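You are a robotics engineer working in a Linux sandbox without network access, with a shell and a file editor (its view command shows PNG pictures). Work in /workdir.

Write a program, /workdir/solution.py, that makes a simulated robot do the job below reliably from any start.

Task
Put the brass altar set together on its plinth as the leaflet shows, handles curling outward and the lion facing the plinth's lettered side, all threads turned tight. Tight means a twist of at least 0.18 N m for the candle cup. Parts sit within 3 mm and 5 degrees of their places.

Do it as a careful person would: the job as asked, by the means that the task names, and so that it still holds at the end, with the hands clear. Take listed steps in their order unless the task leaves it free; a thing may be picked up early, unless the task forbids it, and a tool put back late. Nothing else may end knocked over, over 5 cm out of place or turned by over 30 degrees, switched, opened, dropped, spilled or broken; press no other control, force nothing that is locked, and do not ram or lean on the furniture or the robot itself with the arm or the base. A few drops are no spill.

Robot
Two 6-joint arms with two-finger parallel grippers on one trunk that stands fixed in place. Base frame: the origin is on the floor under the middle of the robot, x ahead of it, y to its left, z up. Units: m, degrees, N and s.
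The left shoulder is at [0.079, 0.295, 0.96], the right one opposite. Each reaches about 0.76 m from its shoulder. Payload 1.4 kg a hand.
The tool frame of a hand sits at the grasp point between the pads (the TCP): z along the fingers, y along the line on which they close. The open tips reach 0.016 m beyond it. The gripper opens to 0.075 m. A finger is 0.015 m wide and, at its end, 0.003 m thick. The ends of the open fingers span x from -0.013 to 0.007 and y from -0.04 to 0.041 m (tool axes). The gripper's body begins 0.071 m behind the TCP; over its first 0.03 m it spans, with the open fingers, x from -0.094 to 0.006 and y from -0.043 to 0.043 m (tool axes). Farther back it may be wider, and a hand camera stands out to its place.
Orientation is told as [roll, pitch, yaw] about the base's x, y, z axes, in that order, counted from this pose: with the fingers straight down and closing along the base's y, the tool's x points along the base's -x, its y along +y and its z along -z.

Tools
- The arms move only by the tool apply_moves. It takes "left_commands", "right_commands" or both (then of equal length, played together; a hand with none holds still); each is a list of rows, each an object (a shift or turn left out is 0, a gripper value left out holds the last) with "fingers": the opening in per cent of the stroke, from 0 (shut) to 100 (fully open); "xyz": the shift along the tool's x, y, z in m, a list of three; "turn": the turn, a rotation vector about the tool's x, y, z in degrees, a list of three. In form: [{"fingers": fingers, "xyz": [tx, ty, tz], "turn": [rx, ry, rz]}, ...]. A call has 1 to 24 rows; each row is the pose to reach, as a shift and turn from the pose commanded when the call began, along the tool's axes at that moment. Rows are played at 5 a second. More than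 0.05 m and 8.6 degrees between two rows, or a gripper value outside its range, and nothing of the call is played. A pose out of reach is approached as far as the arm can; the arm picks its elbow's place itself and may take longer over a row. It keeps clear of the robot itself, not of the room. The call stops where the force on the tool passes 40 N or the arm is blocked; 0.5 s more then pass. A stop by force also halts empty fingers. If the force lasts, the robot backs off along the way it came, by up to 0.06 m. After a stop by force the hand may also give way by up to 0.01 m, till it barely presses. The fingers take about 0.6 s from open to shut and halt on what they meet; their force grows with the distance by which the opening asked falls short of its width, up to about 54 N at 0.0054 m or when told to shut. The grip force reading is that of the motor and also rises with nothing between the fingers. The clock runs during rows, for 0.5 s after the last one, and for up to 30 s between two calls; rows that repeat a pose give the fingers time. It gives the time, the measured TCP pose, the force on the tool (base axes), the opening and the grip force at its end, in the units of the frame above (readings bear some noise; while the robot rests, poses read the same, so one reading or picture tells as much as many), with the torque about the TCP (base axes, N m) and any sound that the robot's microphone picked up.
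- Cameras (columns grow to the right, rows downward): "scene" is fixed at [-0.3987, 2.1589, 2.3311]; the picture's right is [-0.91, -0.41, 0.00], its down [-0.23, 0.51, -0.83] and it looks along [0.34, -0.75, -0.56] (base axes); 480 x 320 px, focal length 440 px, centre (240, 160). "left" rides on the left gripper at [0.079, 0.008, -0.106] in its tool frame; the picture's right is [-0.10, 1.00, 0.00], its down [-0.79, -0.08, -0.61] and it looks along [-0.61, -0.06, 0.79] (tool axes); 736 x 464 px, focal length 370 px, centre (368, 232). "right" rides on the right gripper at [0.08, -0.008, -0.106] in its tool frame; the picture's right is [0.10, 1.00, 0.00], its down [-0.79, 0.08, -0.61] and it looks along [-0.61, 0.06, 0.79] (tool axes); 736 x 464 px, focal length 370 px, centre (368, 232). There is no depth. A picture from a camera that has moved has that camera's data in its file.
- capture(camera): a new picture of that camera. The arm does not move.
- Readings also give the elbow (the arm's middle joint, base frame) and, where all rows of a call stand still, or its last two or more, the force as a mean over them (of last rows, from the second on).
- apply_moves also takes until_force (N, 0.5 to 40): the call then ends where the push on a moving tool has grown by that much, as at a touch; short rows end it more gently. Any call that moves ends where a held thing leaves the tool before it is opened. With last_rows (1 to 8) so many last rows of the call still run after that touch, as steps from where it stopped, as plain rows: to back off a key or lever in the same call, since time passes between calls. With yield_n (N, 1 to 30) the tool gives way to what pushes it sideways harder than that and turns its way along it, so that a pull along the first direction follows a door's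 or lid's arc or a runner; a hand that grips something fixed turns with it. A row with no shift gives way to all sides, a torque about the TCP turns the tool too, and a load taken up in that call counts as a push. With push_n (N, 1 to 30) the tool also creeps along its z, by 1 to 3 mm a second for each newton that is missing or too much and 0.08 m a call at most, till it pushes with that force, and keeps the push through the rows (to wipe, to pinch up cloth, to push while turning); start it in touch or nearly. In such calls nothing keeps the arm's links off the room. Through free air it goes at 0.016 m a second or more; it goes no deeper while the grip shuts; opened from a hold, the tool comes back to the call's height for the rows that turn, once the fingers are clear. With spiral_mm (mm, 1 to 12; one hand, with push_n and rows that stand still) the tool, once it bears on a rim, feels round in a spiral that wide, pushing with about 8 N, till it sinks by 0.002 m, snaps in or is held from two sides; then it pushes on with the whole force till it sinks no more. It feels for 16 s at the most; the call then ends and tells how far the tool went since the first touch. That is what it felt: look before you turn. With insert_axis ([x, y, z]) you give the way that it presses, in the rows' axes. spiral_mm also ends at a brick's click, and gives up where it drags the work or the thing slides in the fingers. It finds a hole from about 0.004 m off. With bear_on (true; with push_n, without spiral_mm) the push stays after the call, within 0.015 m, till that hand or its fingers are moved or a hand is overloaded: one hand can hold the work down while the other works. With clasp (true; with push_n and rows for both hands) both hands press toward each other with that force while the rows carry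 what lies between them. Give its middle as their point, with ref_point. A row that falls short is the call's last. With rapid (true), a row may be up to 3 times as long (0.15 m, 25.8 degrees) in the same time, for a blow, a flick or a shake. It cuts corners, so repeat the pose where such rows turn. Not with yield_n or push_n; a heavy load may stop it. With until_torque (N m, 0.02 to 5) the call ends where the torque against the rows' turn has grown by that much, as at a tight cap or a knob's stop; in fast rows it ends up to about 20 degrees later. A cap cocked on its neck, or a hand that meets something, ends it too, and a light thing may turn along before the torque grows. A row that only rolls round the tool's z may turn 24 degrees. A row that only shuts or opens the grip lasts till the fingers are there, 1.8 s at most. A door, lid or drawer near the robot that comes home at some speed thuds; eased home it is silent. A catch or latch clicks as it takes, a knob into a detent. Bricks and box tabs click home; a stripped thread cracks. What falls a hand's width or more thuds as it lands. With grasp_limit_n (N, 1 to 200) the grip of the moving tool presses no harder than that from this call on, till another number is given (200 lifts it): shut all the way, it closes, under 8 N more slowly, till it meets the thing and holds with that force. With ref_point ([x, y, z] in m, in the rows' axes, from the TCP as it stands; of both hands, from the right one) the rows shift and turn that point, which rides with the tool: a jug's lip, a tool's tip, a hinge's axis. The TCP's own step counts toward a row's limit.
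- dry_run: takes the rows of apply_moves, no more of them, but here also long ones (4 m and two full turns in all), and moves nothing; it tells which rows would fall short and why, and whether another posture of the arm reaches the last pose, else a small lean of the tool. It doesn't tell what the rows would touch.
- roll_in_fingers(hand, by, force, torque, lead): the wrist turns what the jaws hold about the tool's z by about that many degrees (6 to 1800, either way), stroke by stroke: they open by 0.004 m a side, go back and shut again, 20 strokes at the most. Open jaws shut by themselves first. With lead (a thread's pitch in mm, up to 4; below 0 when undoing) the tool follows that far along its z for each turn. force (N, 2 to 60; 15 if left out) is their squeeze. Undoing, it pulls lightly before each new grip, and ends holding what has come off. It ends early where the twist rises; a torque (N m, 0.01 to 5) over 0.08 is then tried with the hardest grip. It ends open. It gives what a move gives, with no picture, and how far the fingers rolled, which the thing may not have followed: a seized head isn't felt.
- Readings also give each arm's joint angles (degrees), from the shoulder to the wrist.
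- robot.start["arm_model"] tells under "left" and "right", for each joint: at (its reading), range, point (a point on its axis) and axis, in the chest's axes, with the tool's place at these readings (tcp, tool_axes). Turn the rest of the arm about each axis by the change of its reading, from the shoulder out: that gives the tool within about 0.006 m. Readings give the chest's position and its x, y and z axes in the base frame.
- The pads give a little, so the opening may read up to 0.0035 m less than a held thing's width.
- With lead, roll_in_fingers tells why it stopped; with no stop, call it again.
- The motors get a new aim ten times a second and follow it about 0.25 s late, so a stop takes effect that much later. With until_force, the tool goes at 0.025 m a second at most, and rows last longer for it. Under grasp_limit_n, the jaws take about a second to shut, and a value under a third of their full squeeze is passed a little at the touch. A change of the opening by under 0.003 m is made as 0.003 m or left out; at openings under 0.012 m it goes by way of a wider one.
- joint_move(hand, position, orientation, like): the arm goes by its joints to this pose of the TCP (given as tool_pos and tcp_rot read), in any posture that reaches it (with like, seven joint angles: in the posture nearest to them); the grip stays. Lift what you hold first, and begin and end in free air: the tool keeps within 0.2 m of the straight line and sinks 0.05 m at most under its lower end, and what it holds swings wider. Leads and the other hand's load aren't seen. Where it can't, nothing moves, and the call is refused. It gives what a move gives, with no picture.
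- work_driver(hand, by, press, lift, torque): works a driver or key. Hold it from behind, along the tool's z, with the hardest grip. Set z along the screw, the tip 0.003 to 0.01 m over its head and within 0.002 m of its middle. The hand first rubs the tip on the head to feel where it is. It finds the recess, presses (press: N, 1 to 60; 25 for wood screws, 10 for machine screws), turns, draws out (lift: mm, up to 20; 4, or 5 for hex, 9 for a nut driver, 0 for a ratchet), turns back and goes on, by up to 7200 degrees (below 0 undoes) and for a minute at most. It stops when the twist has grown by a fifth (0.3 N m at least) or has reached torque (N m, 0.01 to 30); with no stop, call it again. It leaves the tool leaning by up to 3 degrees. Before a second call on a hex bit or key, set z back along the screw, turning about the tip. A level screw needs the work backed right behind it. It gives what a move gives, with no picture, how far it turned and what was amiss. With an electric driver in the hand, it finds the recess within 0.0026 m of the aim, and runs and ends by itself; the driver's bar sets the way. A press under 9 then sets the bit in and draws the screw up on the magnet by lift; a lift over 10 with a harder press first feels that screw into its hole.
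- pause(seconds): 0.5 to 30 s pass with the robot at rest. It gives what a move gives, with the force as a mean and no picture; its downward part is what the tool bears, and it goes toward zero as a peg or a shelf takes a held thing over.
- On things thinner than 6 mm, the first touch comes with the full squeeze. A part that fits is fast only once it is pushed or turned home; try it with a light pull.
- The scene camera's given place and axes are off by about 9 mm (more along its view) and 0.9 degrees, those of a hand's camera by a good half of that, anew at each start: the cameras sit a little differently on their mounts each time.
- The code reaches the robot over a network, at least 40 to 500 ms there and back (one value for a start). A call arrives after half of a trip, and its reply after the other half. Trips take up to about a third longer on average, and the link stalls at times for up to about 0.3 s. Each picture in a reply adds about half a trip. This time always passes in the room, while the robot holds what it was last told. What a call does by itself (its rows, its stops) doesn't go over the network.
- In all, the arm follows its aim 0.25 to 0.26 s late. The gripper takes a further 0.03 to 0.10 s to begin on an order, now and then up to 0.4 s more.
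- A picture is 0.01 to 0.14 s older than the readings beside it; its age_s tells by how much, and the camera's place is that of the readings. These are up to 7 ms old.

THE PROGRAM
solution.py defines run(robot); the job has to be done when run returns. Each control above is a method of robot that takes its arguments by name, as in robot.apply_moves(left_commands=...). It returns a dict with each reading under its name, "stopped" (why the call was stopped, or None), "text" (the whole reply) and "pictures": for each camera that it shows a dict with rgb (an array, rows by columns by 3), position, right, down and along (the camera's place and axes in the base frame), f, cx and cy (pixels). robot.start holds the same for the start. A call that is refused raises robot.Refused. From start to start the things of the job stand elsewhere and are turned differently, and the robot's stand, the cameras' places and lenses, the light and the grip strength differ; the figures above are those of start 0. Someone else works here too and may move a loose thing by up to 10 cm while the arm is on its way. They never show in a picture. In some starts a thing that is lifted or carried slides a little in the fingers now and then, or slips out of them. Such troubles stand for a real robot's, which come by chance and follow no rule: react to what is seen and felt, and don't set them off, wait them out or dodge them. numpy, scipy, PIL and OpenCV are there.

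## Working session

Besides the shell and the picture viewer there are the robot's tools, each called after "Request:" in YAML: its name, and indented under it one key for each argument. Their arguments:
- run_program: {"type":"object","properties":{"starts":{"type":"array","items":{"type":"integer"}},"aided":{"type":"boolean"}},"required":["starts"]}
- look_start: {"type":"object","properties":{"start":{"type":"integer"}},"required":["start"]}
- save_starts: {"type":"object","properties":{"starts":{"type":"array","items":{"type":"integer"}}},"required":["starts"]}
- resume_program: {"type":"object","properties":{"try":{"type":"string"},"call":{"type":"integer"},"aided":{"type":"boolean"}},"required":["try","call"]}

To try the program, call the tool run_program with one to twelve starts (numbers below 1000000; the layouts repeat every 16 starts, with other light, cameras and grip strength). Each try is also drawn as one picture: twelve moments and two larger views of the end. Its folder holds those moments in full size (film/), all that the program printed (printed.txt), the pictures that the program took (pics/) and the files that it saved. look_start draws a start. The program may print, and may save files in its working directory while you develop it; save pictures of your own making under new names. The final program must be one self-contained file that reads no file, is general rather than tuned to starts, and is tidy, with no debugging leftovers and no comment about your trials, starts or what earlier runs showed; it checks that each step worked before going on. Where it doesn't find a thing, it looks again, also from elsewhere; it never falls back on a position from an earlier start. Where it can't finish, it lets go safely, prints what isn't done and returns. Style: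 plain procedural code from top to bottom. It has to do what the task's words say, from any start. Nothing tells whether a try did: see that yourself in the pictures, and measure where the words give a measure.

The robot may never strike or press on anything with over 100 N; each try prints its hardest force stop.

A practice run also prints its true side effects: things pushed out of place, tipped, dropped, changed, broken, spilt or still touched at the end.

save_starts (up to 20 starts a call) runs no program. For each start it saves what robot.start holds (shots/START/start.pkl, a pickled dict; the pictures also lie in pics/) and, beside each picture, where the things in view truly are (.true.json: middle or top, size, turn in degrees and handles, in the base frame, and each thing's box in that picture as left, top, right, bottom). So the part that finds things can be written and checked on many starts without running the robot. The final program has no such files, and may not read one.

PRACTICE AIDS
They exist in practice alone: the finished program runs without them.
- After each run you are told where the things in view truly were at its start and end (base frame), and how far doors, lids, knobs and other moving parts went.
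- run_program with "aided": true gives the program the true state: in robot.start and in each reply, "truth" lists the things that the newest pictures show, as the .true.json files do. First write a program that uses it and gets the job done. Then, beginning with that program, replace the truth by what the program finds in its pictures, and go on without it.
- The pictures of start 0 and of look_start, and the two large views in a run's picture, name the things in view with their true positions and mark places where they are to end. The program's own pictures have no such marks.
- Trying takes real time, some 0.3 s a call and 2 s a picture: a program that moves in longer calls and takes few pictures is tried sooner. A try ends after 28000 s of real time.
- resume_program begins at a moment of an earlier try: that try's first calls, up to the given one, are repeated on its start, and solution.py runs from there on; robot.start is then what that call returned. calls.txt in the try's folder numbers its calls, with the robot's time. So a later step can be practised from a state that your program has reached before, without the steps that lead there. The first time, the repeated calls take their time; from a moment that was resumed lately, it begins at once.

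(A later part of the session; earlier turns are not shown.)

```bash
cd /workdir; cat dev/p8_skills.py
```

```text
# ---------------------------------------------------------------- watching the work

NEARBY = np.eye(6) * np.radians(0.45) ** 2
IN_HAND = spread(2.5, 1.5, 2.5, 2.5, 4, 2.5)
LYING = spread(3, 3, 0.5, 0.6, 0.6, 2.5)
SEATED = spread(0.7, 0.7, 0.5, 0.5, 0.5, 1.5)
ANYHOW = spread(2.5, 2.5, 2.5, 2.5, 2.5, 4)


def looseness(name):
    """How far a thing may be from where it is thought to be."""
    parent = FRAMES[name]["parent"]
    return IN_HAND if parent in SIDES else LYING if parent == "table" else SEATED


def snapshot():
    return {name: dict(frame) for name, frame in FRAMES.items()}


def roll_back(frames):
    FRAMES.update({name: dict(frame) for name, frame in frames.items()})
    stage(STATE["readings"])


def search(views, ground, focus, cov, scale):
    """Bring the looking arms, then the part in focus, then the arm that holds it near to what the views show."""
    holder = FRAMES[focus]["parent"]
    for view in views:
        seek([view], ground, {view["hand"]: NEARBY}, scale, 300, 5)
    seek([view for view in views if view["hand"] == holder] or views, [focus], {focus: cov}, 2 * scale, 400, 6)
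    if holder in SIDES and len(views) > 1:
        seek(views, ground + [focus], {holder: NEARBY}, scale, 300, 5)


def observe(hands, focus, wide=False, cov=None):
    """Correct the looking arms and the things in sight by fresh pictures. Returns what fit does.

    A wide look starts from several guesses and keeps the one that agrees best."""
    views, cov = [look(hand) for hand in hands], looseness(focus) if cov is None else cov
    dump(views, focus, (wide, cov), globals())  # DEV
    near = [name for name in known() if np.linalg.norm((world(name) - world(focus))[:3, 3]) < 0.22]
    ground = [name for name in near if lineage(name)[-1] == "table" and name != focus]
    free = {**{hand: NEARBY for hand in hands}, **{name: looseness(name) for name in ground}, focus: cov}
    before, results = snapshot(), []
    for scale in (0, 0.6, 1.0, 2.0) if wide else (0,):
        roll_back(before)
        if scale >= 1:
            nudge_all(hands, -np.array([FRAMES[hand]["drift"] for hand in hands]))
        if scale:
            search(views, ground + PLINTH, focus, cov, scale)
        found = fit(views, ground + [focus] + PLINTH, free, (4.0, 2.5, 1.6, 1.0))
        strain = sum(FRAMES[name]["drift"] @ np.linalg.solve(free[name], FRAMES[name]["drift"]) for name in free)
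        results.append((agreement(found) + 0.5 * found[focus][0] + 0.3 * found[focus][2] - 0.001 * strain, found, snapshot()))
        if len(results) > 1 and not any(share < 0.65 and count > 30 for share, count, _ in found.values()):
            break
    _, found, frames = max(results, key=lambda result: result[0])
    roll_back(frames)
    trace("  see", np.array([r[0] for r in results]), " ".join("%s %.2f/%d" % (n, f[0], f[1]) for n, f in found.items() if f[1]), *[np.degrees(FRAMES[h]["drift"]) for h in hands], FRAMES[focus]["drift"] * [1e3, 1e3, 1e3, 57, 57, 57])  # DEV
    snap(views, focus, globals())  # DEV
    return found


def amiss(found, name, least=40):
    """Whether a fit had enough of a thing in view to tell that it is not there, nor what sits on it."""
    riders = [share for part, (share, count, _) in found.items() if name in lineage(part)[1:] and count > 25]
    return name in found and found[name][1] > least and max(riders + [found[name][0]]) < 0.45


def make_sure(hands, name, base=None, wide=False, cov=None):
    """Observe a part. It is lost, or what it is to sit on, if a second and wider look misses it too."""
    before = snapshot()
    for wider in (wide, True):
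        found = observe(hands, name, wider, cov)
        if not amiss(found, name, 10) and not amiss(found, base):
            return
        roll_back(before)
    raise Lost(name if amiss(found, name, 10) else base, "is not where it should be")


def watch(hand, target, tools):
    """Bring the other hand's camera to see where a hand works. Returns the hands that can look."""
    T = watching_pose(other(hand), target, np.array(tools))
    if T is None:
        return [hand]
    travel(other(hand), T)
    return [hand, other(hand)]


# ---------------------------------------------------------------- taking and releasing


def holds(hand):
    return abs(ARMS[hand]["opening"] - ARMS[hand]["width"]) < 0.0055 and ARMS[hand]["opening"] > 0.002


def approach(hand, name, aim, width):
    """Bring open fingers round a part; aim gives the tool's pose for the part as it is seen."""
    move_fingers(hand, opening_for(width))
    travel(hand, aim() @ shift(z=-BACK_OFF))
    for back in (BACK_OFF, 0.024):
        settle(hand, aim() @ shift(z=-back), 0.004)
        before = aim()
        make_sure([hand], name, wide=back == BACK_OFF)
        if gap(before, aim())[0] > 0.008:
            raise Setback("the %s is not quite where it was" % name)
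    for back in (0.018, 0.006):
        settle(hand, aim() @ shift(z=-back), 0.0015, 2)
    settle(hand, aim(), 0.0012, 3)
    trace("grasp error", to_twist(inverse(aim()) @ world(hand)) * [1e3, 1e3, 1e3, 57, 57, 57])  # DEV


def grip_on(hand, name, width):
    ARMS[hand]["width"] = width
    move_fingers(hand, 0)
    trace("closed", 1e3 * ARMS[hand]["opening"], 1e3 * width, STATE["reply"][hand + "_grasp_force"])  # DEV
    if not holds(hand):
        let_go(hand)
        raise Setback("the fingers did not close on the %s" % name)
    ARMS[hand]["width"] = max(width, ARMS[hand]["opening"])


def take(name, grip):
    """Grip a part, from where it lies or from the other hand."""
    hand, grasp, giver = grip["hand"], grip["grasp"], FRAMES[name]["parent"]
    if giver not in SIDES:
        park(other(hand))
    STATE["failures"].append((name, hand, grip["listed"]))
    approach(hand, name, lambda: world(name) @ grasp, grip["width"])
    grip_on(hand, name, grip["width"])
    STATE["failures"].pop()
    T = world(name)
    put(name, shift(*(inverse(world(hand)) @ T @ grasp)[1, 3] * -world(hand)[:3, 1]) @ T, hand)
    if giver in SIDES:
        let_go(giver)
    else:
        glide(hand, shift(z=0.025) @ world(hand), 0.008)
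    check_held([hand], name)


def check_held(hands, name):
    """See how a part sits in the fingers of the first hand."""
    before = FRAMES[name]["rel"]
    if not holds(hands[0]):
        raise Lost(name, "has left the fingers")
    make_sure(hands, name, wide=True)
    put(name, world(name), hands[0])
    distance, degrees = gap(before, FRAMES[name]["rel"])
    if distance > 0.012 or degrees > 9:
        raise Setback("the %s has slid in the fingers" % name)


def let_go(hand):
    """Open the fingers and draw them back."""
    move_fingers(hand, opening_for(ARMS[hand]["width"]))
    start = world(hand)
    glide(hand, start @ shift(z=-0.016), 0.006)
    glide(hand, start @ shift(z=-BACK_OFF))


def release(hands, name):
    """Let a part go and see where it has come to rest."""
    put(name, world(name), "table")
    let_go(hands[0])
    make_sure(hands, name, wide=True, cov=ANYHOW)
    put(name, world(name), "table")


# ---------------------------------------------------------------- setting down and seating


def tool_for(name, T):
    return T @ inverse(FRAMES[name]["rel"])


def lower(hand, name, T, clear, beyond=0.006, circles=()):
    """Lower a held part in small steps that keep it over a pose, till the soft arm's lag tells that it bears.

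    Down to the height clear it is in free air. Where it bears too high, it is led round in circles of these radii."""
    aim, bias, bearing, circles = world(name), 0.0, 0, list(circles)
    ARMS[hand].pop("aimed", None)
    for _ in range(70):
        now, ring = world(name), []
        off, lag = (now - T)[:3, 3], (now - aim)[2, 3] - bias
        free = off[2] > clear
        bias, bearing = bias + 0.5 * lag * free, (bearing + 1) * (lag > 0.0028 and not free)
        trace("  lower", off * 1e3, lag * 1e3, gap(now, T)[1], STATE["reply"][hand + "_ft_force"])  # DEV
        if off[2] < -beyond or bearing > 1 and (off[2] < 0.0015 or not circles):
            break
        step = 0.0035 if off[2] > clear + 0.01 or 0.006 < off[2] < clear - 0.01 else 0.002
        if free and off[2] < clear + 0.002 and np.hypot(*off[:2]) > 0.0008:
            step = 0.0004
        gain = 0.45 if free else 0.3 if bearing else 0.15
        R = Rotation.from_rotvec(gain * to_twist(T @ inverse(now))[3:]).as_matrix()
        aim = pose(R @ aim[:3, :3], aim[:3, 3] - np.r_[gain * off[:2], step if free else min(step, 0.0045 - lag)])
        if bearing > 1:
            ring = [shift(*apply(turn("z", a), [circles[0], 0, 0])) @ aim for a in range(0, 361, 40)]
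            circles.pop(0)
        if play(hand, tool_for(name, np.array(ring + [aim])), heed=0):
            raise Setback("the %s met something on its way down" % name)
    play(hand, [tool_for(name, shift(z=max(lag - 0.001, 0)) @ aim)], heed=0)


def set_down(hand, name, T):
    """Put a held part on the table."""
    travel(hand, tool_for(name, shift(z=0.02) @ T))
    check_held([hand], name)
    lower(hand, name, T, 0.005)
    release([hand], name)
    lay_down(name)


def misfit(name, T):
    """How far a part's middle is from where it would be at a pose, and by how much it is turned."""
    kind = PARTS[name]
    centre, like = MODELS[kind]["centre"], T @ symmetries(kind)
    degrees = lean(inverse(T) @ world(name)) if FOLDS[kind] > 4 else min(gap(world(name), P)[1] for P in like)
    return np.linalg.norm(apply(world(name), centre) - apply(T, centre)), degrees


def sits_well(name, T):
    distance, degrees = misfit(name, T)
    return distance < 0.003 and degrees < 3.5


def height_at_rest(name):
    """A candle cup stays on top of its thread until it is screwed down."""
    return 0.005 * (PARTS[name] == "candle cup")


def count_as_seated(name):
    put(name, shift(z=height_at_rest(name)) @ goal_of(name), PLACES[name][0])
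    STATE["tight"].discard(name)


def seat(hand, name, T):
    """Lower a held part into its place, feeling for it anew if it stays on the rim, and let it go there."""
    parent, _, depth = PLACES[name]
    rel, random = inverse(world(parent)) @ T, np.random.default_rng(len(STATE["failures"]))
    rest = height_at_rest(name)

    def aim(height):
        return shift(z=height) @ world(parent) @ rel
    above = tool_for(name, aim(depth + 0.016))
    park(other(hand))
    travel(hand, above)
    hands = watch(hand, aim(depth)[:3, 3], [tool_for(name, aim(depth)), above, tool_for(name, T) @ shift(z=-BACK_OFF)])
    check_held(hands, name)
    for attempt in range(5):
        settle(hand, tool_for(name, aim(depth + 0.01)), 0.003, 2)
        if not holds(hand):
            raise Lost(name, "has left the fingers")
        make_sure(hands, name, parent)
        lower(hand, name, shift(*random.normal(0, 0.0003 * attempt, 2)) @ aim(rest), depth - rest + 0.0012,
              circles=(0.0015, 0.002, 0.0027))
        observe(hands, name)
        trace("seated?", (world(name) - aim(rest))[:3, 3] * 1e3, gap(world(name), aim(0))[1])  # DEV
        if (world(name) - aim(rest))[2, 3] < 0.0025:
            break
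        glide(hand, shift(z=(aim(depth + 0.016) - world(name))[2, 3]) @ world(hand), 0.005)
        check_held(hands, name)
    else:
        raise Setback("the %s does not go into its place" % name)
    release(hands, name)
    trace("PLACED", name, np.array(misfit(name, aim(rest))) * [1e3, 1])  # DEV
    if not sits_well(name, aim(rest)):
        raise Setback("the %s does not sit well" % name)
    count_as_seated(name)


# ---------------------------------------------------------------- screwing

TIGHT = 0.36


def twist(hand):
    return STATE["reply"][hand + "_ft_torque"][2]


def tighten(hand, name, idle):
    """Turn a gripped cup on in small steps; tells whether the twist has grown enough over its idle reading."""
    start, axis = world(hand), shift(*goal_of(name)[:3, 3])
    for degrees in range(2, 21, 2):
        T = axis @ turn("z", -degrees) @ inverse(axis) @ start
        if solve_joints(hand, T)[1] < 1:
            break
        glide(hand, T)
        trace("  twist", degrees, twist(hand), idle)  # DEV
        if twist(hand) - idle > TIGHT:
            return True
    return False


def screw_tight(name):
    """Turn a cup that rests on its stud down, stroke by stroke, till it is tight."""
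    hand, stroke = best_stroke(name)
    if hand is None:
        raise Setback("no hand can turn the %s" % name)

    def arc(height=0.0):
        return shift(*goal_of(name)[:3, 3]) @ shift(z=height) @ stroke
    trace("SCREW", hand, 4 * len(stroke), 180 - lean(stroke[0]))  # DEV
    park(other(hand))
    approach(hand, name, lambda: arc()[0], CUP_WIDTH)
    idle, tight = [0.04], False
    for count in range(2400 // (4 * len(stroke)) + 3):
        settle(hand, arc()[0], 0.0015, 3)
        grip_on(hand, name, CUP_WIDTH)
        if play(hand, arc(-0.001)[2::2], until_torque=0.12):
            tight = tighten(hand, name, np.median(idle))
        else:
            idle.append(twist(hand))
        trace("  stroke", count, idle[-1], STATE["reply"][hand + "_ft_force"])  # DEV
        move_fingers(hand, opening_for(CUP_WIDTH))
        if tight:
            break
        if count == 0:
            observe([hand], name)
        reached = np.argmax(np.sum(stroke[:, :3, :3] * world(hand)[:3, :3], (1, 2)))
        if play(hand, arc()[reached % 2:reached + 1:2][::-1]):
            raise Setback("the hand was stopped on its way round the %s" % name)
    let_go(hand)
    put(name, goal_of(name), PLACES[name][0])
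    observe([hand], name, cov=spread(0.5, 0.5, 3, 0.5, 0.5, 1))
    trace("SCREWED", name, tight, misfit(name, goal_of(name))[0] * 1e3)  # DEV
    if not tight or misfit(name, goal_of(name))[0] > 0.003:
        raise Setback("the %s is not yet down and tight" % name)
    STATE["tight"].add(name)
```

```bash
cd /workdir; cat dev/p9_run.py; cat dev/p5_motion.py; cat dev/devtools.py
```

```text
# ---------------------------------------------------------------- recovering


def forget(name):
    trace("forget", name)  # DEV
    for part in [part for part in known() if name in lineage(part)]:
        del FRAMES[part]


def put_away(hand):
    """Set whatever a hand holds down on a free spot, feeling for the table."""
    name = held(hand)
    if holds(hand):
        model, turns = FRAMES[name]["model"], turn("z", np.arange(0, 360, 15)) @ pose(world(name)[:3, :3])
        low = apply(turns[0], model["hull"])[:, 2].min() - apply(turns[0], model["centre"])[2]
        poses = combine(shift(*np.transpose(free_spots(name, 20))), shift(z=-low), turns, shift(*-model["centre"]))
        widths = np.full(len(poses), ARMS[hand]["width"])
        costs = stance_costs(hand, tool_for(name, shift(z=0.01) @ poses), widths, name, 0.04)
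        costs += np.linalg.norm((poses - world(name))[:, :3, 3], axis=1) + np.arange(len(poses)) / len(poses)
        if not np.isfinite(costs.min()):
            raise Setback("there is no spot for the %s" % name)
        park(other(hand))
        travel(hand, tool_for(name, shift(z=0.04) @ poses[costs.argmin()]))
        lower(hand, name, poses[costs.argmin()], 0.028, 0.02)
    put(name, world(name), "table")
    STATE["doubted"].add(name)
    let_go(hand)


def refind_plinth(views):
    """Make sure of the plinth's place, and search for it if it has been moved."""
    riders = [name for name in known() if "plinth" in lineage(name)] + PLINTH
    if sum(lock_on(dict(view), riders) for view in views) > 1 and "plinth" not in STATE["doubted"]:
        return
    sightings = sight_plinth(views)
    if sightings:
        seen = np.median([T for _, T in sightings], 0)
        put("plinth", shift(*seen[:2, 3], table_height()) @ turn("z", heading(seen[:, 0])), "table")
        fit([dict(view) for view, _ in sightings], riders, {"plinth": ON_TABLE}, (6.0, 4.0, 2.5, 1.6), 0.4)


def confirm(views, name, T):
    """Whether a part is to be seen at or near a pose; if so it is taken to be there."""
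    frame = FRAMES.get(name)
    add_frame(name, "table", inverse(world("table")) @ T, PARTS[name])
    share, count, inner = best_fit(views, name, [T], 4 * ANYHOW)
    trace("  confirm", name, share, count, inner)  # DEV
    if share > 0.7 and count > 40:
        put(name, world(name), "table")
        return True
    FRAMES.pop(name)
    FRAMES.update({name: frame} if frame else {})
    return False


def review(views):
    """Check every part against a round of views, and search them for those that are not where they were."""
    refind_plinth(views)
    trusted = [name for name in known() if name not in STATE["doubted"]]
    views = [view for view in views if lock_on(view, trusted + PLINTH)]
    if not views:
        return False
    free = {"plinth": LYING, **{name: looseness(name) for name in known()}}
    found = fit(views, known() + PLINTH, free, (2.5, 1.6, 1.0), 0.3)
    trace("review", len(views), " ".join("%s %.2f/%d" % (n, f[0], f[1]) for n, f in found.items()))  # DEV
    STATE["doubted"].update(name for name in known() if amiss(found, name))
    for name in PARTS:
        if name in FRAMES and name in STATE["doubted"]:
            if confirm(views, name, world(name)):
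                STATE["doubted"].discard(name)
            else:
                forget(name)
        based = PLACES[name][0] == "plinth" or seated(PLACES[name][0])
        if based and not seated(name):
            T = shift(z=height_at_rest(name)) @ goal_of(name)
            if (name in FRAMES or confirm(views, name, T)) and sits_well(name, T):
                count_as_seated(name)
    identify(views)
    for name in known():
        if FRAMES[name]["parent"] == "table":
            lay_down(name)
    STATE["doubted"].clear()
    return not missing()


def survey():
    """Look over the whole table, from other places each time, until every part is accounted for."""
    STATE["surveys"] += 1
    nudge_all(SIDES, -np.array([FRAMES[hand]["drift"] for hand in SIDES]))
    for hand in SIDES:
        if held(hand):
            put_away(hand)
        move_fingers(hand, STROKE)
    attempt = STATE["surveys"] - 1
    if not review(look_round("left", attempt) + look_round("right", attempt)):
        raise Lost(" and the ".join(missing()) or "plinth", "cannot be found")


# ---------------------------------------------------------------- the job


def carry_out(name, move):
    """Take a part and carry it as far as one planned move goes."""
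    hand = move["grip"]["hand"]
    trace("MOVE", name, hand, move["to"], move["cost"], 1e3 * move["grip"]["width"], 180 - lean(world(name) @ move["grip"]["grasp"]), 180 - lean(move["pose"] @ move["grip"]["grasp"]))  # DEV
    if not np.isfinite(move["cost"]):
        raise Lost(name, "cannot be brought to its place from where it seems to be")
    if held(hand) != name:
        take(name, move["grip"])
    if move["to"] == "table":
        set_down(hand, name, move["pose"])
    elif move["to"] == "other hand":
        park(other(hand))
        travel(hand, tool_for(name, move["pose"]))
        check_held([hand], name)
        take(name, move["taker"])
    else:
        seat(hand, name, move["pose"])


def unfinished():
    return [name for name in PARTS if not seated(name) or PARTS[name] == "candle cup" and name not in STATE["tight"]]


def next_step():
    """Do the next thing that the leaflet asks for, or first fetch a part that it would put out of reach."""
    left = unfinished()
    checkpoint(left[0], globals())  # DEV
    if seated(left[0]):
        return screw_tight(left[0])
    holding = [held(hand) for hand in SIDES if held(hand)]
    for k, name in enumerate(left):
        move = k and not holding and not seated(name) and plan_ahead(name, left[:k])
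        if move:
            return carry_out(name, move)
    name = (holding + left)[0]
    if name != left[0]:
        return survey()
    carry_out(name, plan(name))


def run(robot):
    build_models()
    robot = Spy(robot)  # DEV
    if not resumed(robot, globals()):  # DEV
        set_up_arms(robot)
        STATE.update(failures=[], tight=set(), doubted=set(), surveys=0)
        for hand in SIDES:
            move_fingers(hand, STROKE)
        calibrate(look_round("left") + look_round("right"))
        pair_off()
    if experiment(globals()): return  # DEV
    setbacks, unsure, checked = [], bool(missing()), False
    while len(setbacks) < 12 and (unfinished() or not checked):
        try:
            if unsure or not unfinished():
                survey()
                unsure, checked = False, not unfinished()
            else:
                next_step()
        except Setback as setback:
            trace("SETBACK", setback)  # DEV
            print("Setback:", setback)
            setbacks.append(unfinished()[:1])
            if isinstance(setback, Lost):
                STATE["doubted"].add(setback.name)
            unsure = unsure or isinstance(setback, Lost) or setbacks.count(setbacks[-1]) % 3 == 0
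    for hand in SIDES:
        park(hand)
    print("Not done: " + ", ".join(unfinished()) if unfinished() else "The altar set is put together.")

# ---------------------------------------------------------------- clearance


def hand_spheres(opening):
    """Centres, radii and wanted extra room of spheres that fill a hand, in its tool frame."""
    levels, spheres = np.array(FINGER), []
    for z in (14.7, 10, 4, -3, -12, -23, -36, -50):
        back, front, inner, outer = (np.interp(z, levels[:, 0], levels[:, k]) for k in range(1, 5))
        r = (outer - inner) / 2
        for x in np.linspace(back + r - 1, front - r + 1, min(6, int((front - back) / max(4, 2.2 * r)) + 1)):
            spheres += [(x, k * (opening / MM / 2 + inner + r), z, r, (14.7 - z) / 20) for k in (-1, 1)]
    wide = max(30, opening / MM / 2 + 12)
    spheres += [(x, y, -76, 19, 5) for x in np.linspace(-78, -8, 4) for y in np.linspace(-wide, wide, 5)]
    spheres += [(-44, 0, z, 32, 6) for z in (-105, -135, -166)] + [(x, 0, -125, 9, 5) for x in (0, 16, 32, 48, 64)]
    spheres += [(85, y, -118, 17, 3) for y in (-8, 8)]
    spheres = np.array(spheres) * MM
    return spheres[:, :3], spheres[:, 3], spheres[:, 4]


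def coarse_skin(kind, spacing=0.009):
    skin = MODELS[kind]["skin"]
    return skin[np.unique(np.floor(skin / spacing), axis=0, return_index=True)[1]]


def arm_spheres(hand, q, opening, load=None):
    """World centres (poses x spheres x 3) and padded radii for an arm, its hand and points that it carries."""
    frames = joint_frames(hand, q)
    centres, radii, extra = hand_spheres(opening)
    links = [apply(frames[1], [(0, 0, z) for z in (0.12, 0.19, 0.264)]),
             apply(frames[2], [(x, 0, 0.06) for x in np.linspace(0.03, 0.245, 6)]),
             apply(frames[3], [(0.04, 0, 0.03), (0.074, 0, 0.045)]), apply(frames[4], [(0, 0, 0)])]
    load = np.zeros((0, 3)) if load is None else load
    points = np.concatenate(links + [apply(frames[-1], np.vstack([centres, load]))], 1)
    return points, np.r_[np.full(12, 0.048), radii + extra, np.full(len(load), 1.5 * MM)]


def carried(hand):
    name = held(hand)
    return name and apply(FRAMES[name]["rel"], coarse_skin(FRAMES[name]["kind"]))


def room_from_things(points, radii, names, furniture=True):
    """How far each sphere is from the table, the robot's trunk and the named things, up to a few centimetres."""
    room = np.maximum(points[..., 0] - 0.15, points[..., 2] - STATE["chest"][2, 3] + 0.05) - radii
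    room = np.minimum(room, np.hypot(points[..., 0], points[..., 1]) - 0.1 - radii)
    room = np.minimum(room, points[..., 2] - table_height() - radii) if furniture else np.ones(room.shape)
    radii = np.broadcast_to(radii, room.shape)
    for name in names:
        model, W = FRAMES[name]["model"], world(name)
        middle, size = apply(W, (model["low"] + model["high"]) / 2), np.linalg.norm(model["high"] - model["low"]) / 2
        near = np.sum((points - middle) ** 2, -1) < (size + radii + 0.03) ** 2
        if near.any():
            room[near] = np.minimum(room[near], model_distance(model, apply(inverse(W), points[near])) - radii[near])
    return room


def room_between(points, radii, other_points, other_radii):
    room = np.full(points.shape[:-1], 1.0)
    near = ((points > other_points.min(0) - 0.12) & (points < other_points.max(0) + 0.12)).all(-1)
    if near.any():
        d, k = cKDTree(other_points).query(points[near], 6)
        room[near] = (d - other_radii[k]).min(1) - np.broadcast_to(radii, room.shape)[near]
    return room


def clearance(hand, q, opening, load=None, skip=(), mind_other=True):
    """The least room round an arm for each row of joint angles."""
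    points, radii = arm_spheres(hand, q, opening, load)
    room = room_from_things(points, radii, [name for name in obstacles() if name not in skip]).min(1)
    lens = apply(joint_frames(hand, q)[-1], [(0.085, 0, -0.118), (0, 0, 0)])
    room = np.minimum(room, np.linalg.norm(lens[:, :, None] - points[:, None, :9], axis=3).min((1, 2)) - 0.075)
    if load is not None:
        room = np.minimum(room, inside_table(points[:, -len(load):].mean(1)))
    if mind_other:
        there, sizes = arm_spheres(other(hand), joints(other(hand))[None], ARMS[other(hand)]["opening"],
                                   carried(other(hand)))
        room = np.minimum(room, room_between(points, radii, there[0], sizes).min(1) - 0.004)
    return room


# ---------------------------------------------------------------- moves


def play(hand, poses, heed=0.65, **options):
    """Lead the tool through the poses; returns why it was stopped, or None.

    Rows count from the last command, which the soft joints miss; each call makes up the share heed of that miss."""
    aims = joint_frames(hand, solve_joints(hand, np.array(poses))[0] - joint_errors(hand))[-1]
    aims = list(inverse(ARMS[hand]["offset"]) @ aims)
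    while aims:
        now = ARMS[hand]["pose"]
        now = now @ from_twist((1 - heed) * to_twist(inverse(now) @ ARMS[hand].pop("aimed", now)))
        aims = [T for A, B in zip([now] + aims, aims) for T in between(A, B, 0.048, 8.4)]
        count = len(aims) % 24 or 24
        twists = [to_twist(inverse(now) @ T) for T in aims[:count]]
        rows = [dict(xyz=x[:3].tolist(), turn=np.degrees(x[3:]).tolist()) for x in twists]
        take_readings(STATE["robot"].apply_moves(**{hand + "_commands": rows}, **options))
        if STATE["reply"]["stopped"]:
            trace("stopped", STATE["reply"]["stopped"][:70])  # DEV
            return STATE["reply"]["stopped"]
        ARMS[hand]["aimed"], aims = aims[count - 1], aims[count:]
    return None


def between(A, B, step=0.02, angle=6.0):
    """Poses along the straight way from A to B."""
    distance, degrees = gap(A, B)
    x, count = to_twist(inverse(A) @ B), int(max(distance / step, degrees / angle)) + 1
    return [A @ from_twist(x * (k + 1) / count) for k in range(count)]


def glide(hand, goal, step=0.02, **options):
    """A straight move that has to get through."""
    stopped = play(hand, between(joint_frames(hand, joints(hand))[-1], goal, step), **options)
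    if stopped:
        raise Setback("the %s arm was stopped: %s" % (hand, stopped))


def settle(hand, goal, tolerance, tries=5, **options):
    """Repeat small moves until the joints' friction has let the tool come close to the goal."""
    for _ in range(tries):
        distance, degrees = gap(world(hand), goal)
        if distance < tolerance and degrees < 1.0:
            return
        glide(hand, goal, 0.01, **options)


def joint_path(hand, corners, step):
    """Joint angles along straight lines in joint space, a row's length apart."""
    path = []
    for a, b in zip(corners, corners[1:]):
        q = a + np.linspace(0, 1, 81)[:, None] * (b - a)
        T = joint_frames(hand, q)[-1]
        cosine = (np.sum(T[1:, :3, :3] * T[:-1, :3, :3], (1, 2)) - 1) / 2
        rows = np.r_[0, np.cumsum(np.maximum(np.linalg.norm(np.diff(T[:, :3, 3], axis=0), axis=1) / step,
                                             np.degrees(np.arccos(np.clip(cosine, -1, 1))) / 7.5))]
        share = np.interp(np.linspace(0, rows[-1], int(rows[-1]) + 2)[1:], rows, np.linspace(0, 1, 81))
        path += list(a + share[:, None] * (b - a))


def find_path(hand, T):
    """Joint angles along a free way to a tool pose, direct or over higher and nearer postures; or None."""
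    start, random, load, opening = joints(hand), np.random.default_rng(0), carried(hand), ARMS[hand]["opening"]
    goal, step = solve_joints(hand, T)[0], 0.04 if load is None else 0.025
    ends = joint_frames(hand, np.array([start, goal]))[-1]
    ends_room = clearance(hand, np.array([start, goal]), opening, load)
    ways = [[start, goal]]
    for k in range(260):
        size = 0.25 + k / 130
        lifts = [np.minimum(random.uniform(0, 0.11) * size, 0.25) * UP
                 - random.uniform(0, 0.06) * size * unit((T - shoulder(hand))[:3, 3] * [1, 1, 0]) for T in ends]
        vias = [solve_joints(hand, shift(*lift) @ T)[0] for lift, T in zip(lifts, ends)]
        if k % 3 == 2:
            vias.insert(1, np.mean(vias, 0) + size * random.normal([0, -12, 5, 0, 0, 0], [8, 8, 10, 12, 10, 15]))
        ways.append([start] + [np.clip(q, LIMITS[:, 0] + 4, LIMITS[:, 1] - 4) for q in vias] + [goal])
    best = (-1.0, None)
    for corners in ways:
        path = joint_path(hand, corners, step / 2)
        away = np.linalg.norm(joint_frames(hand, path)[-1][:, None, :3, 3] - ends[:, :3, 3], axis=2)
        spare = (clearance(hand, path, opening, load) - np.minimum((ends_room + 0.3 * away).min(1), 0.025)).min()
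        if spare > -0.002:
            return joint_path(hand, corners, step)
        best = max(best, (spare, corners), key=lambda way: way[0])
    return joint_path(hand, best[1], step) if best[0] > -0.012 else None


def travel(hand, goal):
    """Go to a tool pose through free air."""
    path = find_path(hand, goal)
    if path is None:
        raise Setback("no free way for the %s arm" % hand)
    stopped = play(hand, joint_frames(hand, path)[-1])
    if stopped:
        raise Setback("the %s arm was stopped on its way: %s" % (hand, stopped))


def park(hand):
    """Draw an arm back beside the trunk."""
    rest = shoulder(hand) @ shift(0.13, 0.2 * SIDES[hand], 0.06) @ leaning(30 * SIDES[hand], 0)
    if gap(world(hand), rest)[0] > 0.02:
        travel(hand, rest)


def move_fingers(hand, opening, **options):
    rows = [dict(fingers=float(np.clip(100 * opening / STROKE, 0, 100)))]
    take_readings(STATE["robot"].apply_moves(**{hand + "_commands": rows}, **options))

"""dev-only helpers"""
import pickle, time, os, sys
import numpy as np, cv2
cv2.setNumThreads(1)
np.set_printoptions(precision=2,suppress=True,linewidth=200)
LOG=dict(f=None,t0=time.time(),n=0,t=0,echo=False)
def trace(*a):
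    a=[('%.2f'%x if isinstance(x,(float,np.floating)) else x) for x in a]
    if LOG['echo']: return print('[%.1f]'%(time.time()-LOG['t0']),*a)
    if LOG['f'] is None: LOG['f']=open('trace.txt','w')
    print('[%d %.0f %.0f]'%(LOG['n'],LOG['t'],time.time()-LOG['t0']),*a,file=LOG['f'],flush=True)
class Spy:
    def __init__(s,robot): s.r=robot; s.start=robot.start; s.Refused=robot.Refused
    def __getattr__(s,k):
        def f(**kw):
            LOG['n']+=1; r=getattr(s.r,k)(**kw); LOG['t']=r.get('time',LOG['t']); LOG['last']=r
            if k!='capture' and 'left_ft_force' in r:
                if 'c' not in LOG: LOG['c']=open('calls.log','w')
                h='right' if 'right_commands' in kw or kw.get('hand')=='right' else 'left'
                print(LOG['n'],h,len(kw.get(h+'_commands',[])),*[r[h+x] for x in('_ft_force','_ft_torque','_joint angles','_opening')],(r['stopped'] or '')[:60],file=LOG['c'],flush=True)
            return r
        return f
def snap(views,focus,G):
    """overlay pictures, upright"""
    if LOG['echo']: return
    os.makedirs('snaps',exist_ok=True); c0=time.process_time()
    for k,v in enumerate(G['each'](views)):
        im=v['rgb'][:,:,::-1].copy()
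        for n in G['known']()+G['PLINTH']:
            l=G['outline'](v,n,4)
            if l:
                for u,o in zip(l['u'],l['outer']): cv2.circle(im,tuple(np.int32(u*16)),12,(255,255,0) if o else (255,0,255),-1,cv2.LINE_AA,4)
        im=im[::-1,::-1].copy(); cv2.putText(im,'%d %s'%(LOG['n'],focus),(5,455),0,0.7,(0,0,255),2)
        cv2.imwrite('snaps/%04d%s.jpg'%(LOG['n'],'abcdefghijklmnop'[k]),im)
def checkpoint(tag,G):
    if LOG['echo']: return
    os.makedirs('ck',exist_ok=True)
    F={n:{k:x for k,x in f.items() if k!='model'} for n,f in G['FRAMES'].items()}
    S={k:x for k,x in G['STATE'].items() if k not in('robot','reply')}
    pickle.dump((F,G['ARMS'],S,LOG['n']),open('ck/%04d.pkl'%LOG['n'],'wb')); trace('CK',tag)
def load_ck(path,G):
    F,A,S,n,*rest=pickle.load(open(path,'rb')); G['FRAMES'].clear()
    for k,f in F.items(): G['FRAMES'][k]=dict(f,model=G['MODELS'].get(f['kind']))
    G['ARMS'].update(A); G['STATE'].update(S); LOG['n']=n; return rest
def resumed(robot,G):
    if not robot.start['time']>0.5: return False
    load_ck(open('/workdir/tmp/resume.txt').read().strip(),G); G['STATE']['robot']=robot; G['take_readings'](robot.start); [a.pop('aimed',None) for a in G['ARMS'].values()]; return True
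def dump(views,focus,wide,G):
    if LOG['echo']: return
    os.makedirs('obs',exist_ok=True)
    F={n:{k:x for k,x in f.items() if k!='model'} for n,f in G['FRAMES'].items()}
    S={k:x for k,x in G['STATE'].items() if k not in('robot','reply')}
    pickle.dump((F,G['ARMS'],S,LOG['n'],[(cv2.imencode('.png',v['rgb'])[1],v['hand'],v['readings']) for v in views],focus,wide),open('obs/%04d.pkl'%LOG['n'],'wb'))
def experiment(G):
    if not os.path.exists('/workdir/tmp/exp_on'): return False
    exec(open('/workdir/tmp/exp.py').read(),G); return True
```

```bash
cd /workdir; cat dev/p1_geometry.py dev/p2_shapes.py
```

```text
import cv2
import numpy as np
from scipy.interpolate import CubicSpline
from scipy.linalg import block_diag
from scipy.ndimage import map_coordinates
from scipy.spatial import ConvexHull, cKDTree
from scipy.spatial.transform import Rotation

# ---------------------------------------------------------------- geometry

MM = 0.001
UP = np.array([0.0, 0.0, 1.0])


def unit(v):
    v = np.asarray(v, float)
    return v / (np.linalg.norm(v, axis=-1, keepdims=True) + 1e-12)


def pose(R=np.eye(3), p=(0, 0, 0)):
    """A 4 x 4 pose. This and the next helpers also take stacks of poses."""
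    T = np.zeros(np.broadcast_shapes(np.shape(R)[:-2], np.shape(p)[:-1]) + (4, 4))
    T[..., :3, :3], T[..., :3, 3], T[..., 3, 3] = R, p, 1
    return T


def shift(x=0.0, y=0.0, z=0.0):
    return pose(p=np.stack(np.broadcast_arrays(x, y, z), -1))


def turn(axis, degrees):
    i, j = {"x": (1, 2), "y": (2, 0), "z": (0, 1)}[axis]
    c, s = np.cos(np.radians(degrees)), np.sin(np.radians(degrees))
    T = np.tile(np.eye(4), np.shape(degrees) + (1, 1))
    T[..., i, i], T[..., i, j], T[..., j, i], T[..., j, j] = c, -s, s, c
    return T


def inverse(T):
    R = np.swapaxes(T[..., :3, :3], -1, -2)
    return pose(R, -(R @ T[..., :3, 3:])[..., 0])


def apply(T, points):
    moved = np.asarray(points) @ np.swapaxes(T[..., :3, :3], -1, -2)
    return moved + (T[:3, 3] if T.ndim == 2 else T[..., None, :3, 3])


def combine(*stacks):
    """Every product of one pose from each stack."""
    T = np.eye(4)[None]
    for stack_of_poses in stacks:
        T = (T[:, None] @ np.reshape(stack_of_poses, (1, -1, 4, 4))).reshape(-1, 4, 4)
    return T


def from_twist(x):
    return pose(cv2.Rodrigues(np.array(x[3:], float))[0], x[:3])


def to_twist(T):
    return np.r_[T[:3, 3], Rotation.from_matrix(T[:3, :3]).as_rotvec()]


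def gap(A, B):
    """Distance (m) and angle (degrees) between two poses."""
    x = to_twist(inverse(A) @ B)
    return np.linalg.norm(x[:3]), np.degrees(np.linalg.norm(x[3:]))


def heading(v):
    return np.degrees(np.arctan2(v[..., 1], v[..., 0]))


def lean(T):
    """The angle of a pose's z axis from straight up."""
    return np.degrees(np.arccos(np.clip(T[..., 2, 2], -1, 1)))


def wrap(degrees, period=360.0):
    return (degrees + period / 2) % period - period / 2


# ---------------------------------------------------------------- solids, in mm


def polygon_distance(polygon, u, v):
    """Signed distance to a polygon, negative inside."""
    best, inside = np.full(u.shape, np.inf), np.zeros(u.shape, bool)
    for a, b in zip(polygon, np.roll(polygon, -1, 0)):
        e, du, dv = b - a, u - a[0], v - a[1]
        t = np.clip((du * e[0] + dv * e[1]) / (e @ e + 1e-12), 0, 1)
        best = np.minimum(best, (du - t * e[0]) ** 2 + (dv - t * e[1]) ** 2)
        inside ^= ((a[1] > v) != (b[1] > v)) & (du < e[0] * dv / (e[1] + 1e-12))
    return np.sqrt(best) * np.where(inside, -1, 1)


def profile_distance(profile, r, z):
    """Signed distance to a profile of (radius, height); an open one is closed inward."""
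    if np.abs(profile[0] - profile[-1]).max() > 1e-9:
        profile = np.vstack([[-500, profile[0, 1]], profile, [-500, profile[-1, 1]]])
    if r.size < 50000:
        return polygon_distance(profile, r, z)
    step = max(0.25, np.sqrt(np.ptp(r) * np.ptp(z) / 60000))
    table = polygon_distance(profile, *np.meshgrid(np.arange(r.min(), r.max() + step, step),
                                                   np.arange(z.min(), z.max() + step, step), indexing="ij"))
    return map_coordinates(table, [(r - r.min()) / step, (z - z.min()) / step], order=1, mode="nearest")


def lathe(profile, T=np.eye(4), sectors=64):
    """A solid of revolution; the profile runs from the bottom round the outside."""
    profile = np.array(profile, float)
    a = np.arange(sectors) * 2 * np.pi / sectors
    r, z = profile[:, :1], profile[:, 1:]
    mesh = np.stack([r * np.cos(a), r * np.sin(a), z + 0 * a], -1)
    return dict(mesh=mesh, T=T, distance=lambda p: profile_distance(profile, np.hypot(p[:, 0], p[:, 1]), p[:, 2]))


def moulding(outline, profile, T=np.eye(4)):
    """An anticlockwise outline, widened by r at each height z of the profile."""
    outline, profile = np.array(outline, float), np.array(profile, float)
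    out = unit(np.roll(outline, -1, 0) - outline)[:, ::-1] * [1, -1]
    mitre = (out + np.roll(out, 1, 0)) / (1 + np.sum(out * np.roll(out, 1, 0), 1, keepdims=True))
    mesh = np.array([np.c_[outline + r * mitre, np.full(len(outline), z)] for r, z in profile])

    def distance(p):
        if len(outline) == 4:
            r = np.max([(p[:, :2] - a) @ n for a, n in zip(outline, out)], 0)
        else:
            r = polygon_distance(outline, p[:, 0], p[:, 1])
        return profile_distance(profile, r, p[:, 2])
    return dict(mesh=mesh, T=T, distance=distance)


def rectangle(a, b):
    return [(a, -b), (a, b), (-a, b), (-a, -b)]


def slab(bottom, top):
    return [(-0.3, bottom), (0, bottom), (0, top), (-0.3, top)]


def box(x0, x1, y0, y1, z0, z1):
    return moulding([(x1, y0), (x1, y1), (x0, y1), (x0, y0)], slab(z0, z1))


def curve(points):
    """A smooth profile through the points."""
    t = np.arange(len(points))
    return list(CubicSpline(t, points, bc_type="natural")(np.arange(0, t[-1] + 0.1, 0.5)))


def spheroid(centre, radius, half_length=None, axis=(0, 0, 1)):
    a = np.linspace(-np.pi / 2, np.pi / 2, 13)
    R = Rotation.align_vectors([unit(axis)], [UP])[0].as_matrix()
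    return lathe(np.c_[radius * np.cos(a), (half_length or radius) * np.sin(a)], pose(R, centre), 20)


def stack(levels):
    """A solid through rectangles (z, x0, x1, y0, y1) at rising heights."""
    L = np.array(levels, float)
    rings = [[(x1, y0, z), (x1, y1, z), (x0, y1, z), (x0, y0, z)] for z, x0, x1, y0, y1 in L]
    mesh = np.array([[np.mean(rings[0], 0)] * 4] + rings + [[np.mean(rings[-1], 0)] * 4])

    def distance(p):
        x0, x1, y0, y1 = (np.interp(p[:, 2], L[:, 0], L[:, k]) for k in (1, 2, 3, 4))
        d = np.array([np.maximum(0.75 * (x0 - p[:, 0]), p[:, 0] - x1), np.maximum(y0 - p[:, 1], p[:, 1] - y1),
                      np.maximum(L[0, 0] - p[:, 2], p[:, 2] - L[-1, 0])])
        return np.linalg.norm(np.maximum(d, 0), axis=0) + np.minimum(d.max(0), 0)
    return dict(mesh=mesh, T=np.eye(4), distance=distance)


def solids_distance(solids, points):
    return np.min([s["distance"](apply(inverse(s["T"]), points)) for s in solids] + [np.full(len(points), 1e3)], 0)


def mesh_edges(solid):
    """Start, end and the two face normals of every edge of a solid."""
    A = apply(solid["T"], solid["mesh"])
    B = np.roll(A, -1, 1)
    N = unit(np.cross(B[:-1] - A[1:], B[1:] - A[:-1]))
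    rings, seams = (A[1:-1], B[1:-1], N[:-1], N[1:]), (A[:-1], A[1:], np.roll(N, 1, 1), N)
    return [np.vstack([r.reshape(-1, 3), s.reshape(-1, 3)]) for r, s in zip(rings, seams)]


def build_model(solids, step=1.0):
    """Edge samples, surface points and a distance grid of a union of solids, in metres."""
    samples = []
    for solid in solids:
        a, b, n1, n2 = mesh_edges(solid)
        count = np.ceil(np.linalg.norm(b - a, axis=1) / 1.2 - 1e-6).astype(int)
        count[np.sum(n1 * n2, 1) > 1 - 1e-7] = 0
        edge = np.repeat(np.arange(len(a)), count)
        along = (np.arange(len(edge)) - np.repeat(np.cumsum(count) - count, count) + 0.5) / count[edge]
        p = a[edge] + along[:, None] * (b - a)[edge]
        others = [s for s in solids if s is not solid]
        bare = np.maximum(*(solids_distance(others, p + 0.4 * n[edge]) for n in (n1, n2))) > 0.1
        samples.append([x[bare] for x in (p, (b - a)[edge] / count[edge, None], n1[edge], n2[edge])])
    p, piece, n1, n2 = (np.vstack(x) for x in zip(*samples))
    corners = np.vstack([apply(s["T"], s["mesh"]).reshape(-1, 3) for s in solids])
    low, high = corners.min(0) - 4 * step, corners.max(0) + 4 * step
    cells = np.stack(np.meshgrid(*(np.arange(a, b, step) for a, b in zip(low, high)), indexing="ij"), -1)
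    grid = solids_distance(solids, cells.reshape(-1, 3)).reshape(cells.shape[:3])
    skin = cells[(grid <= 0.3 * step) & (grid > -0.9 * step)]
    skin = skin[np.unique(np.floor(skin / max(3.0, 2.5 * step)), axis=0, return_index=True)[1]]
    return dict(p=p * MM, piece=piece * MM, n1=n1, n2=n2, crease=np.sum(n1 * n2, 1) < np.cos(np.radians(24)),
                grid=(grid * MM).astype(np.float32), low=low * MM, high=cells[-1, -1, -1] * MM, step=step * MM,
                skin=skin * MM, hull=corners[ConvexHull(corners).vertices] * MM, centre=cells[grid < 0].mean(0) * MM)


def model_distance(model, points):
    """Distance of points (in the model's frame) from its surface."""
    near = np.clip(points, model["low"], model["high"])
    d = map_coordinates(model["grid"], ((near - model["low"]) / model["step"]).T, order=1, mode="nearest")
    beyond = np.linalg.norm(points - near, axis=1)
    return np.where(beyond > 0, np.hypot(beyond + 3 * model["step"], d - 3 * model["step"]), d)


def blocked(model, points, eye, margin):
    """Which of the points the model hides from the eye (all in the model's frame)."""
    ray = eye - points
    length = np.linalg.norm(ray, axis=1)
    ray = ray / length[:, None] + 1e-12
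    a, b = (model["low"] - points) / ray, (model["high"] - points) / ray
    first, last = np.maximum(np.minimum(a, b).max(1), 0), np.minimum(np.maximum(a, b).min(1), length)
    hit = last > first
    if hit.any():
        count = int(min(90, (last - first)[hit].max() / (1.3 * model["step"]))) + 2
        t = first[hit, None] + (last - first)[hit, None] * np.linspace(0, 1, count)
        d = model_distance(model, (points[hit, None] + t[..., None] * ray[hit, None]).reshape(-1, 3)).reshape(t.shape)
        hit[hit] = (d < np.minimum(margin, 0.1 * t) - 0.15 * MM).any(1)
    return hit

# ---------------------------------------------------------------- the things, in mm, each on its own foot

LEG_HEADINGS = (-90, 30, 150)
PLINTH_TOP = 27.0
SOCKET_X, SOCKET_TOP = 49.4, 66.0


def plinth_solids():
    """The lettered side faces -y."""
    edge = [(2 * np.cos(a) - 2, PLINTH_TOP - 2 + 2 * np.sin(a)) for a in np.radians(np.arange(0, 91, 18))]
    frame = [(-1, 27), (0, 27), (0, 33.6), (-3.2, 33.6), (-5.1, 31.3), (-5.1, 27), (-1, 27)]
    return [moulding(rectangle(174.9, 54.9), [(-5, 4), (0, 4)] + edge + [(-5, PLINTH_TOP)])] + \
        [moulding(rectangle(30.8, 30.8), frame, shift(x)) for x in (-130, 130)]


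def ring_solids():
    ring = [(11, 27), (12.1, 27), (12.1, 32.7), (8.9, 32.7), (6.8, 29.8), (6.8, 27), (11, 27)]
    return [lathe(ring, turn("z", a) @ shift(32), 40) for a in LEG_HEADINGS]


def censer_solids():
    body = [(0, 22), (16, 22.5)] + curve([(25, 26), (31, 31), (38.2, 38), (42, 46), (43.7, 52.2)]) + \
        [(44.5, 53.2), (44.5, 54.6)] + curve([(43.7, 55.5), (41.1, 63), (36.4, 70), (27.7, 77.4)]) + \
        [(27.7, 94.4), (29, 95.9), (29, 97), (24.5, 97), (23.3, 92), (23.3, 51.5), (0, 51.5)]
    socket = [(-7, 47.8), (0, 47.8), (0, SOCKET_TOP), (-1.7, SOCKET_TOP), (-3.1, 62.5), (-3.1, 51), (-7, 51)]
    leg = [(0, 0), (3.6, 0)] + curve([(6, 2), (5.9, 6), (5.2, 12), (4.9, 18), (5.7, 24), (8.1, 30)]) + [(0, 36)]
    return [lathe(body)] + [moulding(rectangle(7.4, 7.4), socket, shift(x)) for x in (-SOCKET_X, SOCKET_X)] + \
        [lathe(leg, turn("z", a) @ shift(32), 24) for a in LEG_HEADINGS]


def ash_cup_solids():
    return [lathe([(0, 0), (19.7, 0), (22.4, 2.7), (22.4, 34), (29, 34), (29, 46), (20.8, 46), (19.6, 42.1),
                   (19.6, 3), (0, 3)])]


def handle_solids():
    """The curl points along +x."""
    inner = [(4.1, 15.1), (3.4, 30.1), (-3.5, 48.2), (-2.3, 63.2), (4.6, 74.5), (15.8, 77.5)]
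    outer = [(14.7, 83.2), (0.6, 79.9), (-8.6, 65.4), (-9.7, 48.3), (-2.9, 30.1), (-4.1, 15.1)]
    return [moulding(inner + outer, slab(-7, 7), turn("x", 90)),
            lathe([(0, -7.5), (5.6, -7.5), (5.6, 7.5), (0, 7.5)], turn("x", 90) @ shift(15.6, 77.2), 32),
            moulding(rectangle(4.1, 4), [(-3, 0), (-0.9, 0), (0, 1.5), (0, 16), (-3, 16)])]


def lid_solids():
    """The lion faces -y."""
    dome = [(0, 0), (17, 0), (18.5, 1.5), (18.5, 8), (28.9, 8)] + \
        curve([(28.9, 10.9), (26.7, 15), (23.3, 19), (18.4, 23), (13.9, 26.3)]) + [(0, 26.3)]
    lion = [spheroid((0, -4.6, 54.2), 8.4), spheroid((0, -12.6, 52.4), 4.8), spheroid((0, -2.9, 39.5), 8.1, 8.6),
            spheroid((0, 4.7, 33), 8.6, 10, (0, 1, 0)), spheroid((0, 13.9, 44.1), 3.4, 8.9, (0, 0.26, 1))]
    lion += [spheroid((7.5 * k, -2.9, 61.3), 1.5, 3.1) for k in (-1, 1)]
    lion += [spheroid((5.1 * k, -9.1, 33.3), 2.5, 8.5) for k in (-1, 1)]
    lion += [spheroid((8 * np.sin(a), 1.1, 52.2 + 8 * np.cos(a)), 2.7) for a in np.radians(np.arange(-3, 4) * 41.3)]
    return [lathe(dome)] + lion


def candlestick_solids():
    stem = [(0, 4)] + curve([(21.5, 10.7), (20.4, 15), (17.1, 20), (12.3, 24.6), (6.4, 28)]) + \
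        [(6.4, 29), (10.4, 32), (10.4, 32.8), (6.4, 37.1)] + \
        curve([(8.5, 42), (11.2, 48), (12.5, 54), (12.8, 60), (10.5, 66), (8.5, 72), (7.8, 80), (7.6, 90)]) + \
        [(8.8, 95.1), (12, 99.5), (12, 104.2), (3.9, 104.2), (3.9, 130), (2.3, 131.7), (0, 131.7)]
    return [moulding(rectangle(24.8, 24.8), [(-5, 0), (0, 0), (0, 7.3), (-1.6, 10.7), (-5, 10.7)]),
            lathe(stem, sectors=48)]


def pan_solids():
    return [lathe([(4.2, 0), (27, 0), (36, 5.9), (36, 7.2), (25.8, 1.9), (11.9, 1.9), (11.9, 16), (4.2, 16), (4.2, 0)])]


def candle_cup_solids():
    return [lathe([(4.6, 10), (4.6, 0), (11.3, 0), (13.5, 13.7), (14.7, 17.9), (14.8, 32.8), (15.8, 37), (10.7, 37),
                   (10.7, 17.3), (4.6, 17.3), (4.6, 10)], sectors=48)]


def leaflet_solids():
    return [moulding([(-97, 0), (97, 0), (10, 265), (2, 265)], slab(-210, 210), turn("x", 90))]


# A finger's cross-sections in the tool frame: z, x from and to, inner and outer face.
FINGER = [(-60, -90, 6.5, 4.7, 26.3), (-44, -66, 6.4, 3.8, 20.2), (-28, -48.3, 6.2, 2.9, 13.5),
          (-12, -33.6, 6.1, 1.8, 7.1), (-2, -19.3, 6, 0, 5.5), (6, -13.2, 6, 0, 4), (14, -4.9, 5.9, -0.1, 2.6)]

# Kind: its solids, the step of its distance grid, and its material.
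SHAPES = {
    "plinth": (plinth_solids, 1.2, "wood"),
    "rings": (ring_solids, 0.8, "brass"),
    "censer": (censer_solids, 1.0, "brass"),
    "ash cup": (ash_cup_solids, 0.8, "copper"),
    "handle": (handle_solids, 0.6, "brass"),
    "lid": (lid_solids, 0.8, "brass"),
    "candlestick": (candlestick_solids, 0.8, "brass"),
    "drip pan": (pan_solids, 0.6, "brass"),
    "candle cup": (candle_cup_solids, 0.6, "brass"),
    "block": (lambda: [box(-45, 45, -15.5, 15.5, 0, 20), box(-61, 61, -11, 11, 0, 3)], 1.5, "wood"),
    "leaflet": (leaflet_solids, 5.0, "paper"),
    "finger +": (lambda: [stack(FINGER)], 1.0, "grey"),
    "finger -": (lambda: [stack([(z, a, b, -d, -c) for z, a, b, c, d in FINGER])], 1.0, "grey"),
    "palm": (lambda: [box(-94, 10, -66, 66, -92, -57), box(-73, -15, -29, 29, -200, -92)], 3.0, "grey"),
}
MODELS = {}

# How many turns about its own axis leave a kind of part as it was; a round one is tried in 24.
FOLDS = {"censer": 1, "ash cup": 24, "handle": 1, "lid": 1, "candlestick": 4, "drip pan": 24, "candle cup": 24}

# In the leaflet's order: each part, what it sits on, its pose there, and how far it is lowered into it.
PLACES = {
    "censer": ("plinth", shift(z=PLINTH_TOP * MM), 0.006),
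    "ash cup": ("censer", shift(z=0.063), 0.034),
    "handle 1": ("censer", shift(0.0494, 0, 0.051), 0.015),
    "handle 2": ("censer", shift(-0.0494, 0, 0.051) @ turn("z", 180), 0.015),
    "lid": ("ash cup", shift(z=0.038), 0.008),
    "candlestick 1": ("plinth", shift(0.13, 0, PLINTH_TOP * MM), 0.007),
    "candlestick 2": ("plinth", shift(-0.13, 0, PLINTH_TOP * MM), 0.007),
    "drip pan 1": ("candlestick 1", shift(z=0.1042), 0.027),
    "drip pan 2": ("candlestick 2", shift(z=0.1042), 0.027),
    "candle cup 1": ("candlestick 1", shift(z=0.1202), 0.011),
    "candle cup 2": ("candlestick 2", shift(z=0.1202), 0.011),
}
PARTS = {name: name.rstrip(" 12") for name in PLACES}


def symmetries(kind):
    return turn("z", np.arange(FOLDS[kind]) * 360 / FOLDS[kind])


def headings(kind, rest, step=15):
    """A rest pose turned about the vertical, in all the ways that differ."""
    return turn("z", np.arange(0, 360 / (FOLDS[kind] if abs(rest[2, 2]) > 0.99 else 1), step)) @ rest


def rest_poses(kind):
    """The poses in which a part lies still on a level surface, with its centre over the origin."""
    centre = MODELS[kind]["centre"]
    planes = ConvexHull(MODELS[kind]["hull"] - centre).equations
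    planes = planes[((-planes[:, 3:] * planes[:, :3]) @ planes[:, :3].T + planes[:, 3]).max(1) < 1e-5]
    rests = []
    for plane in planes[np.argsort(-planes[:, 3])]:
        if all((symmetries(kind)[:, :3, :3] @ plane[:3] @ T[2, :3]).min() > -np.cos(np.radians(20)) for T in rests):
            R = Rotation.align_vectors([-UP], [plane[:3]])[0].as_matrix()
            rests.append(pose(R, -plane[3] * UP - R @ centre))
    return rests


def build_models():
    for kind, (solids, step, paint) in SHAPES.items():
        MODELS[kind] = dict(build_model(solids(), step), paint=paint)
    for kind in FOLDS:
        MODELS[kind]["rests"] = rest_poses(kind)
    unshaded = MODELS["plinth"]["p"][:, 2] > 0.02
    MODELS["plinth"].update({key: MODELS["plinth"][key][unshaded] for key in ("p", "piece", "n1", "n2", "crease")})
```

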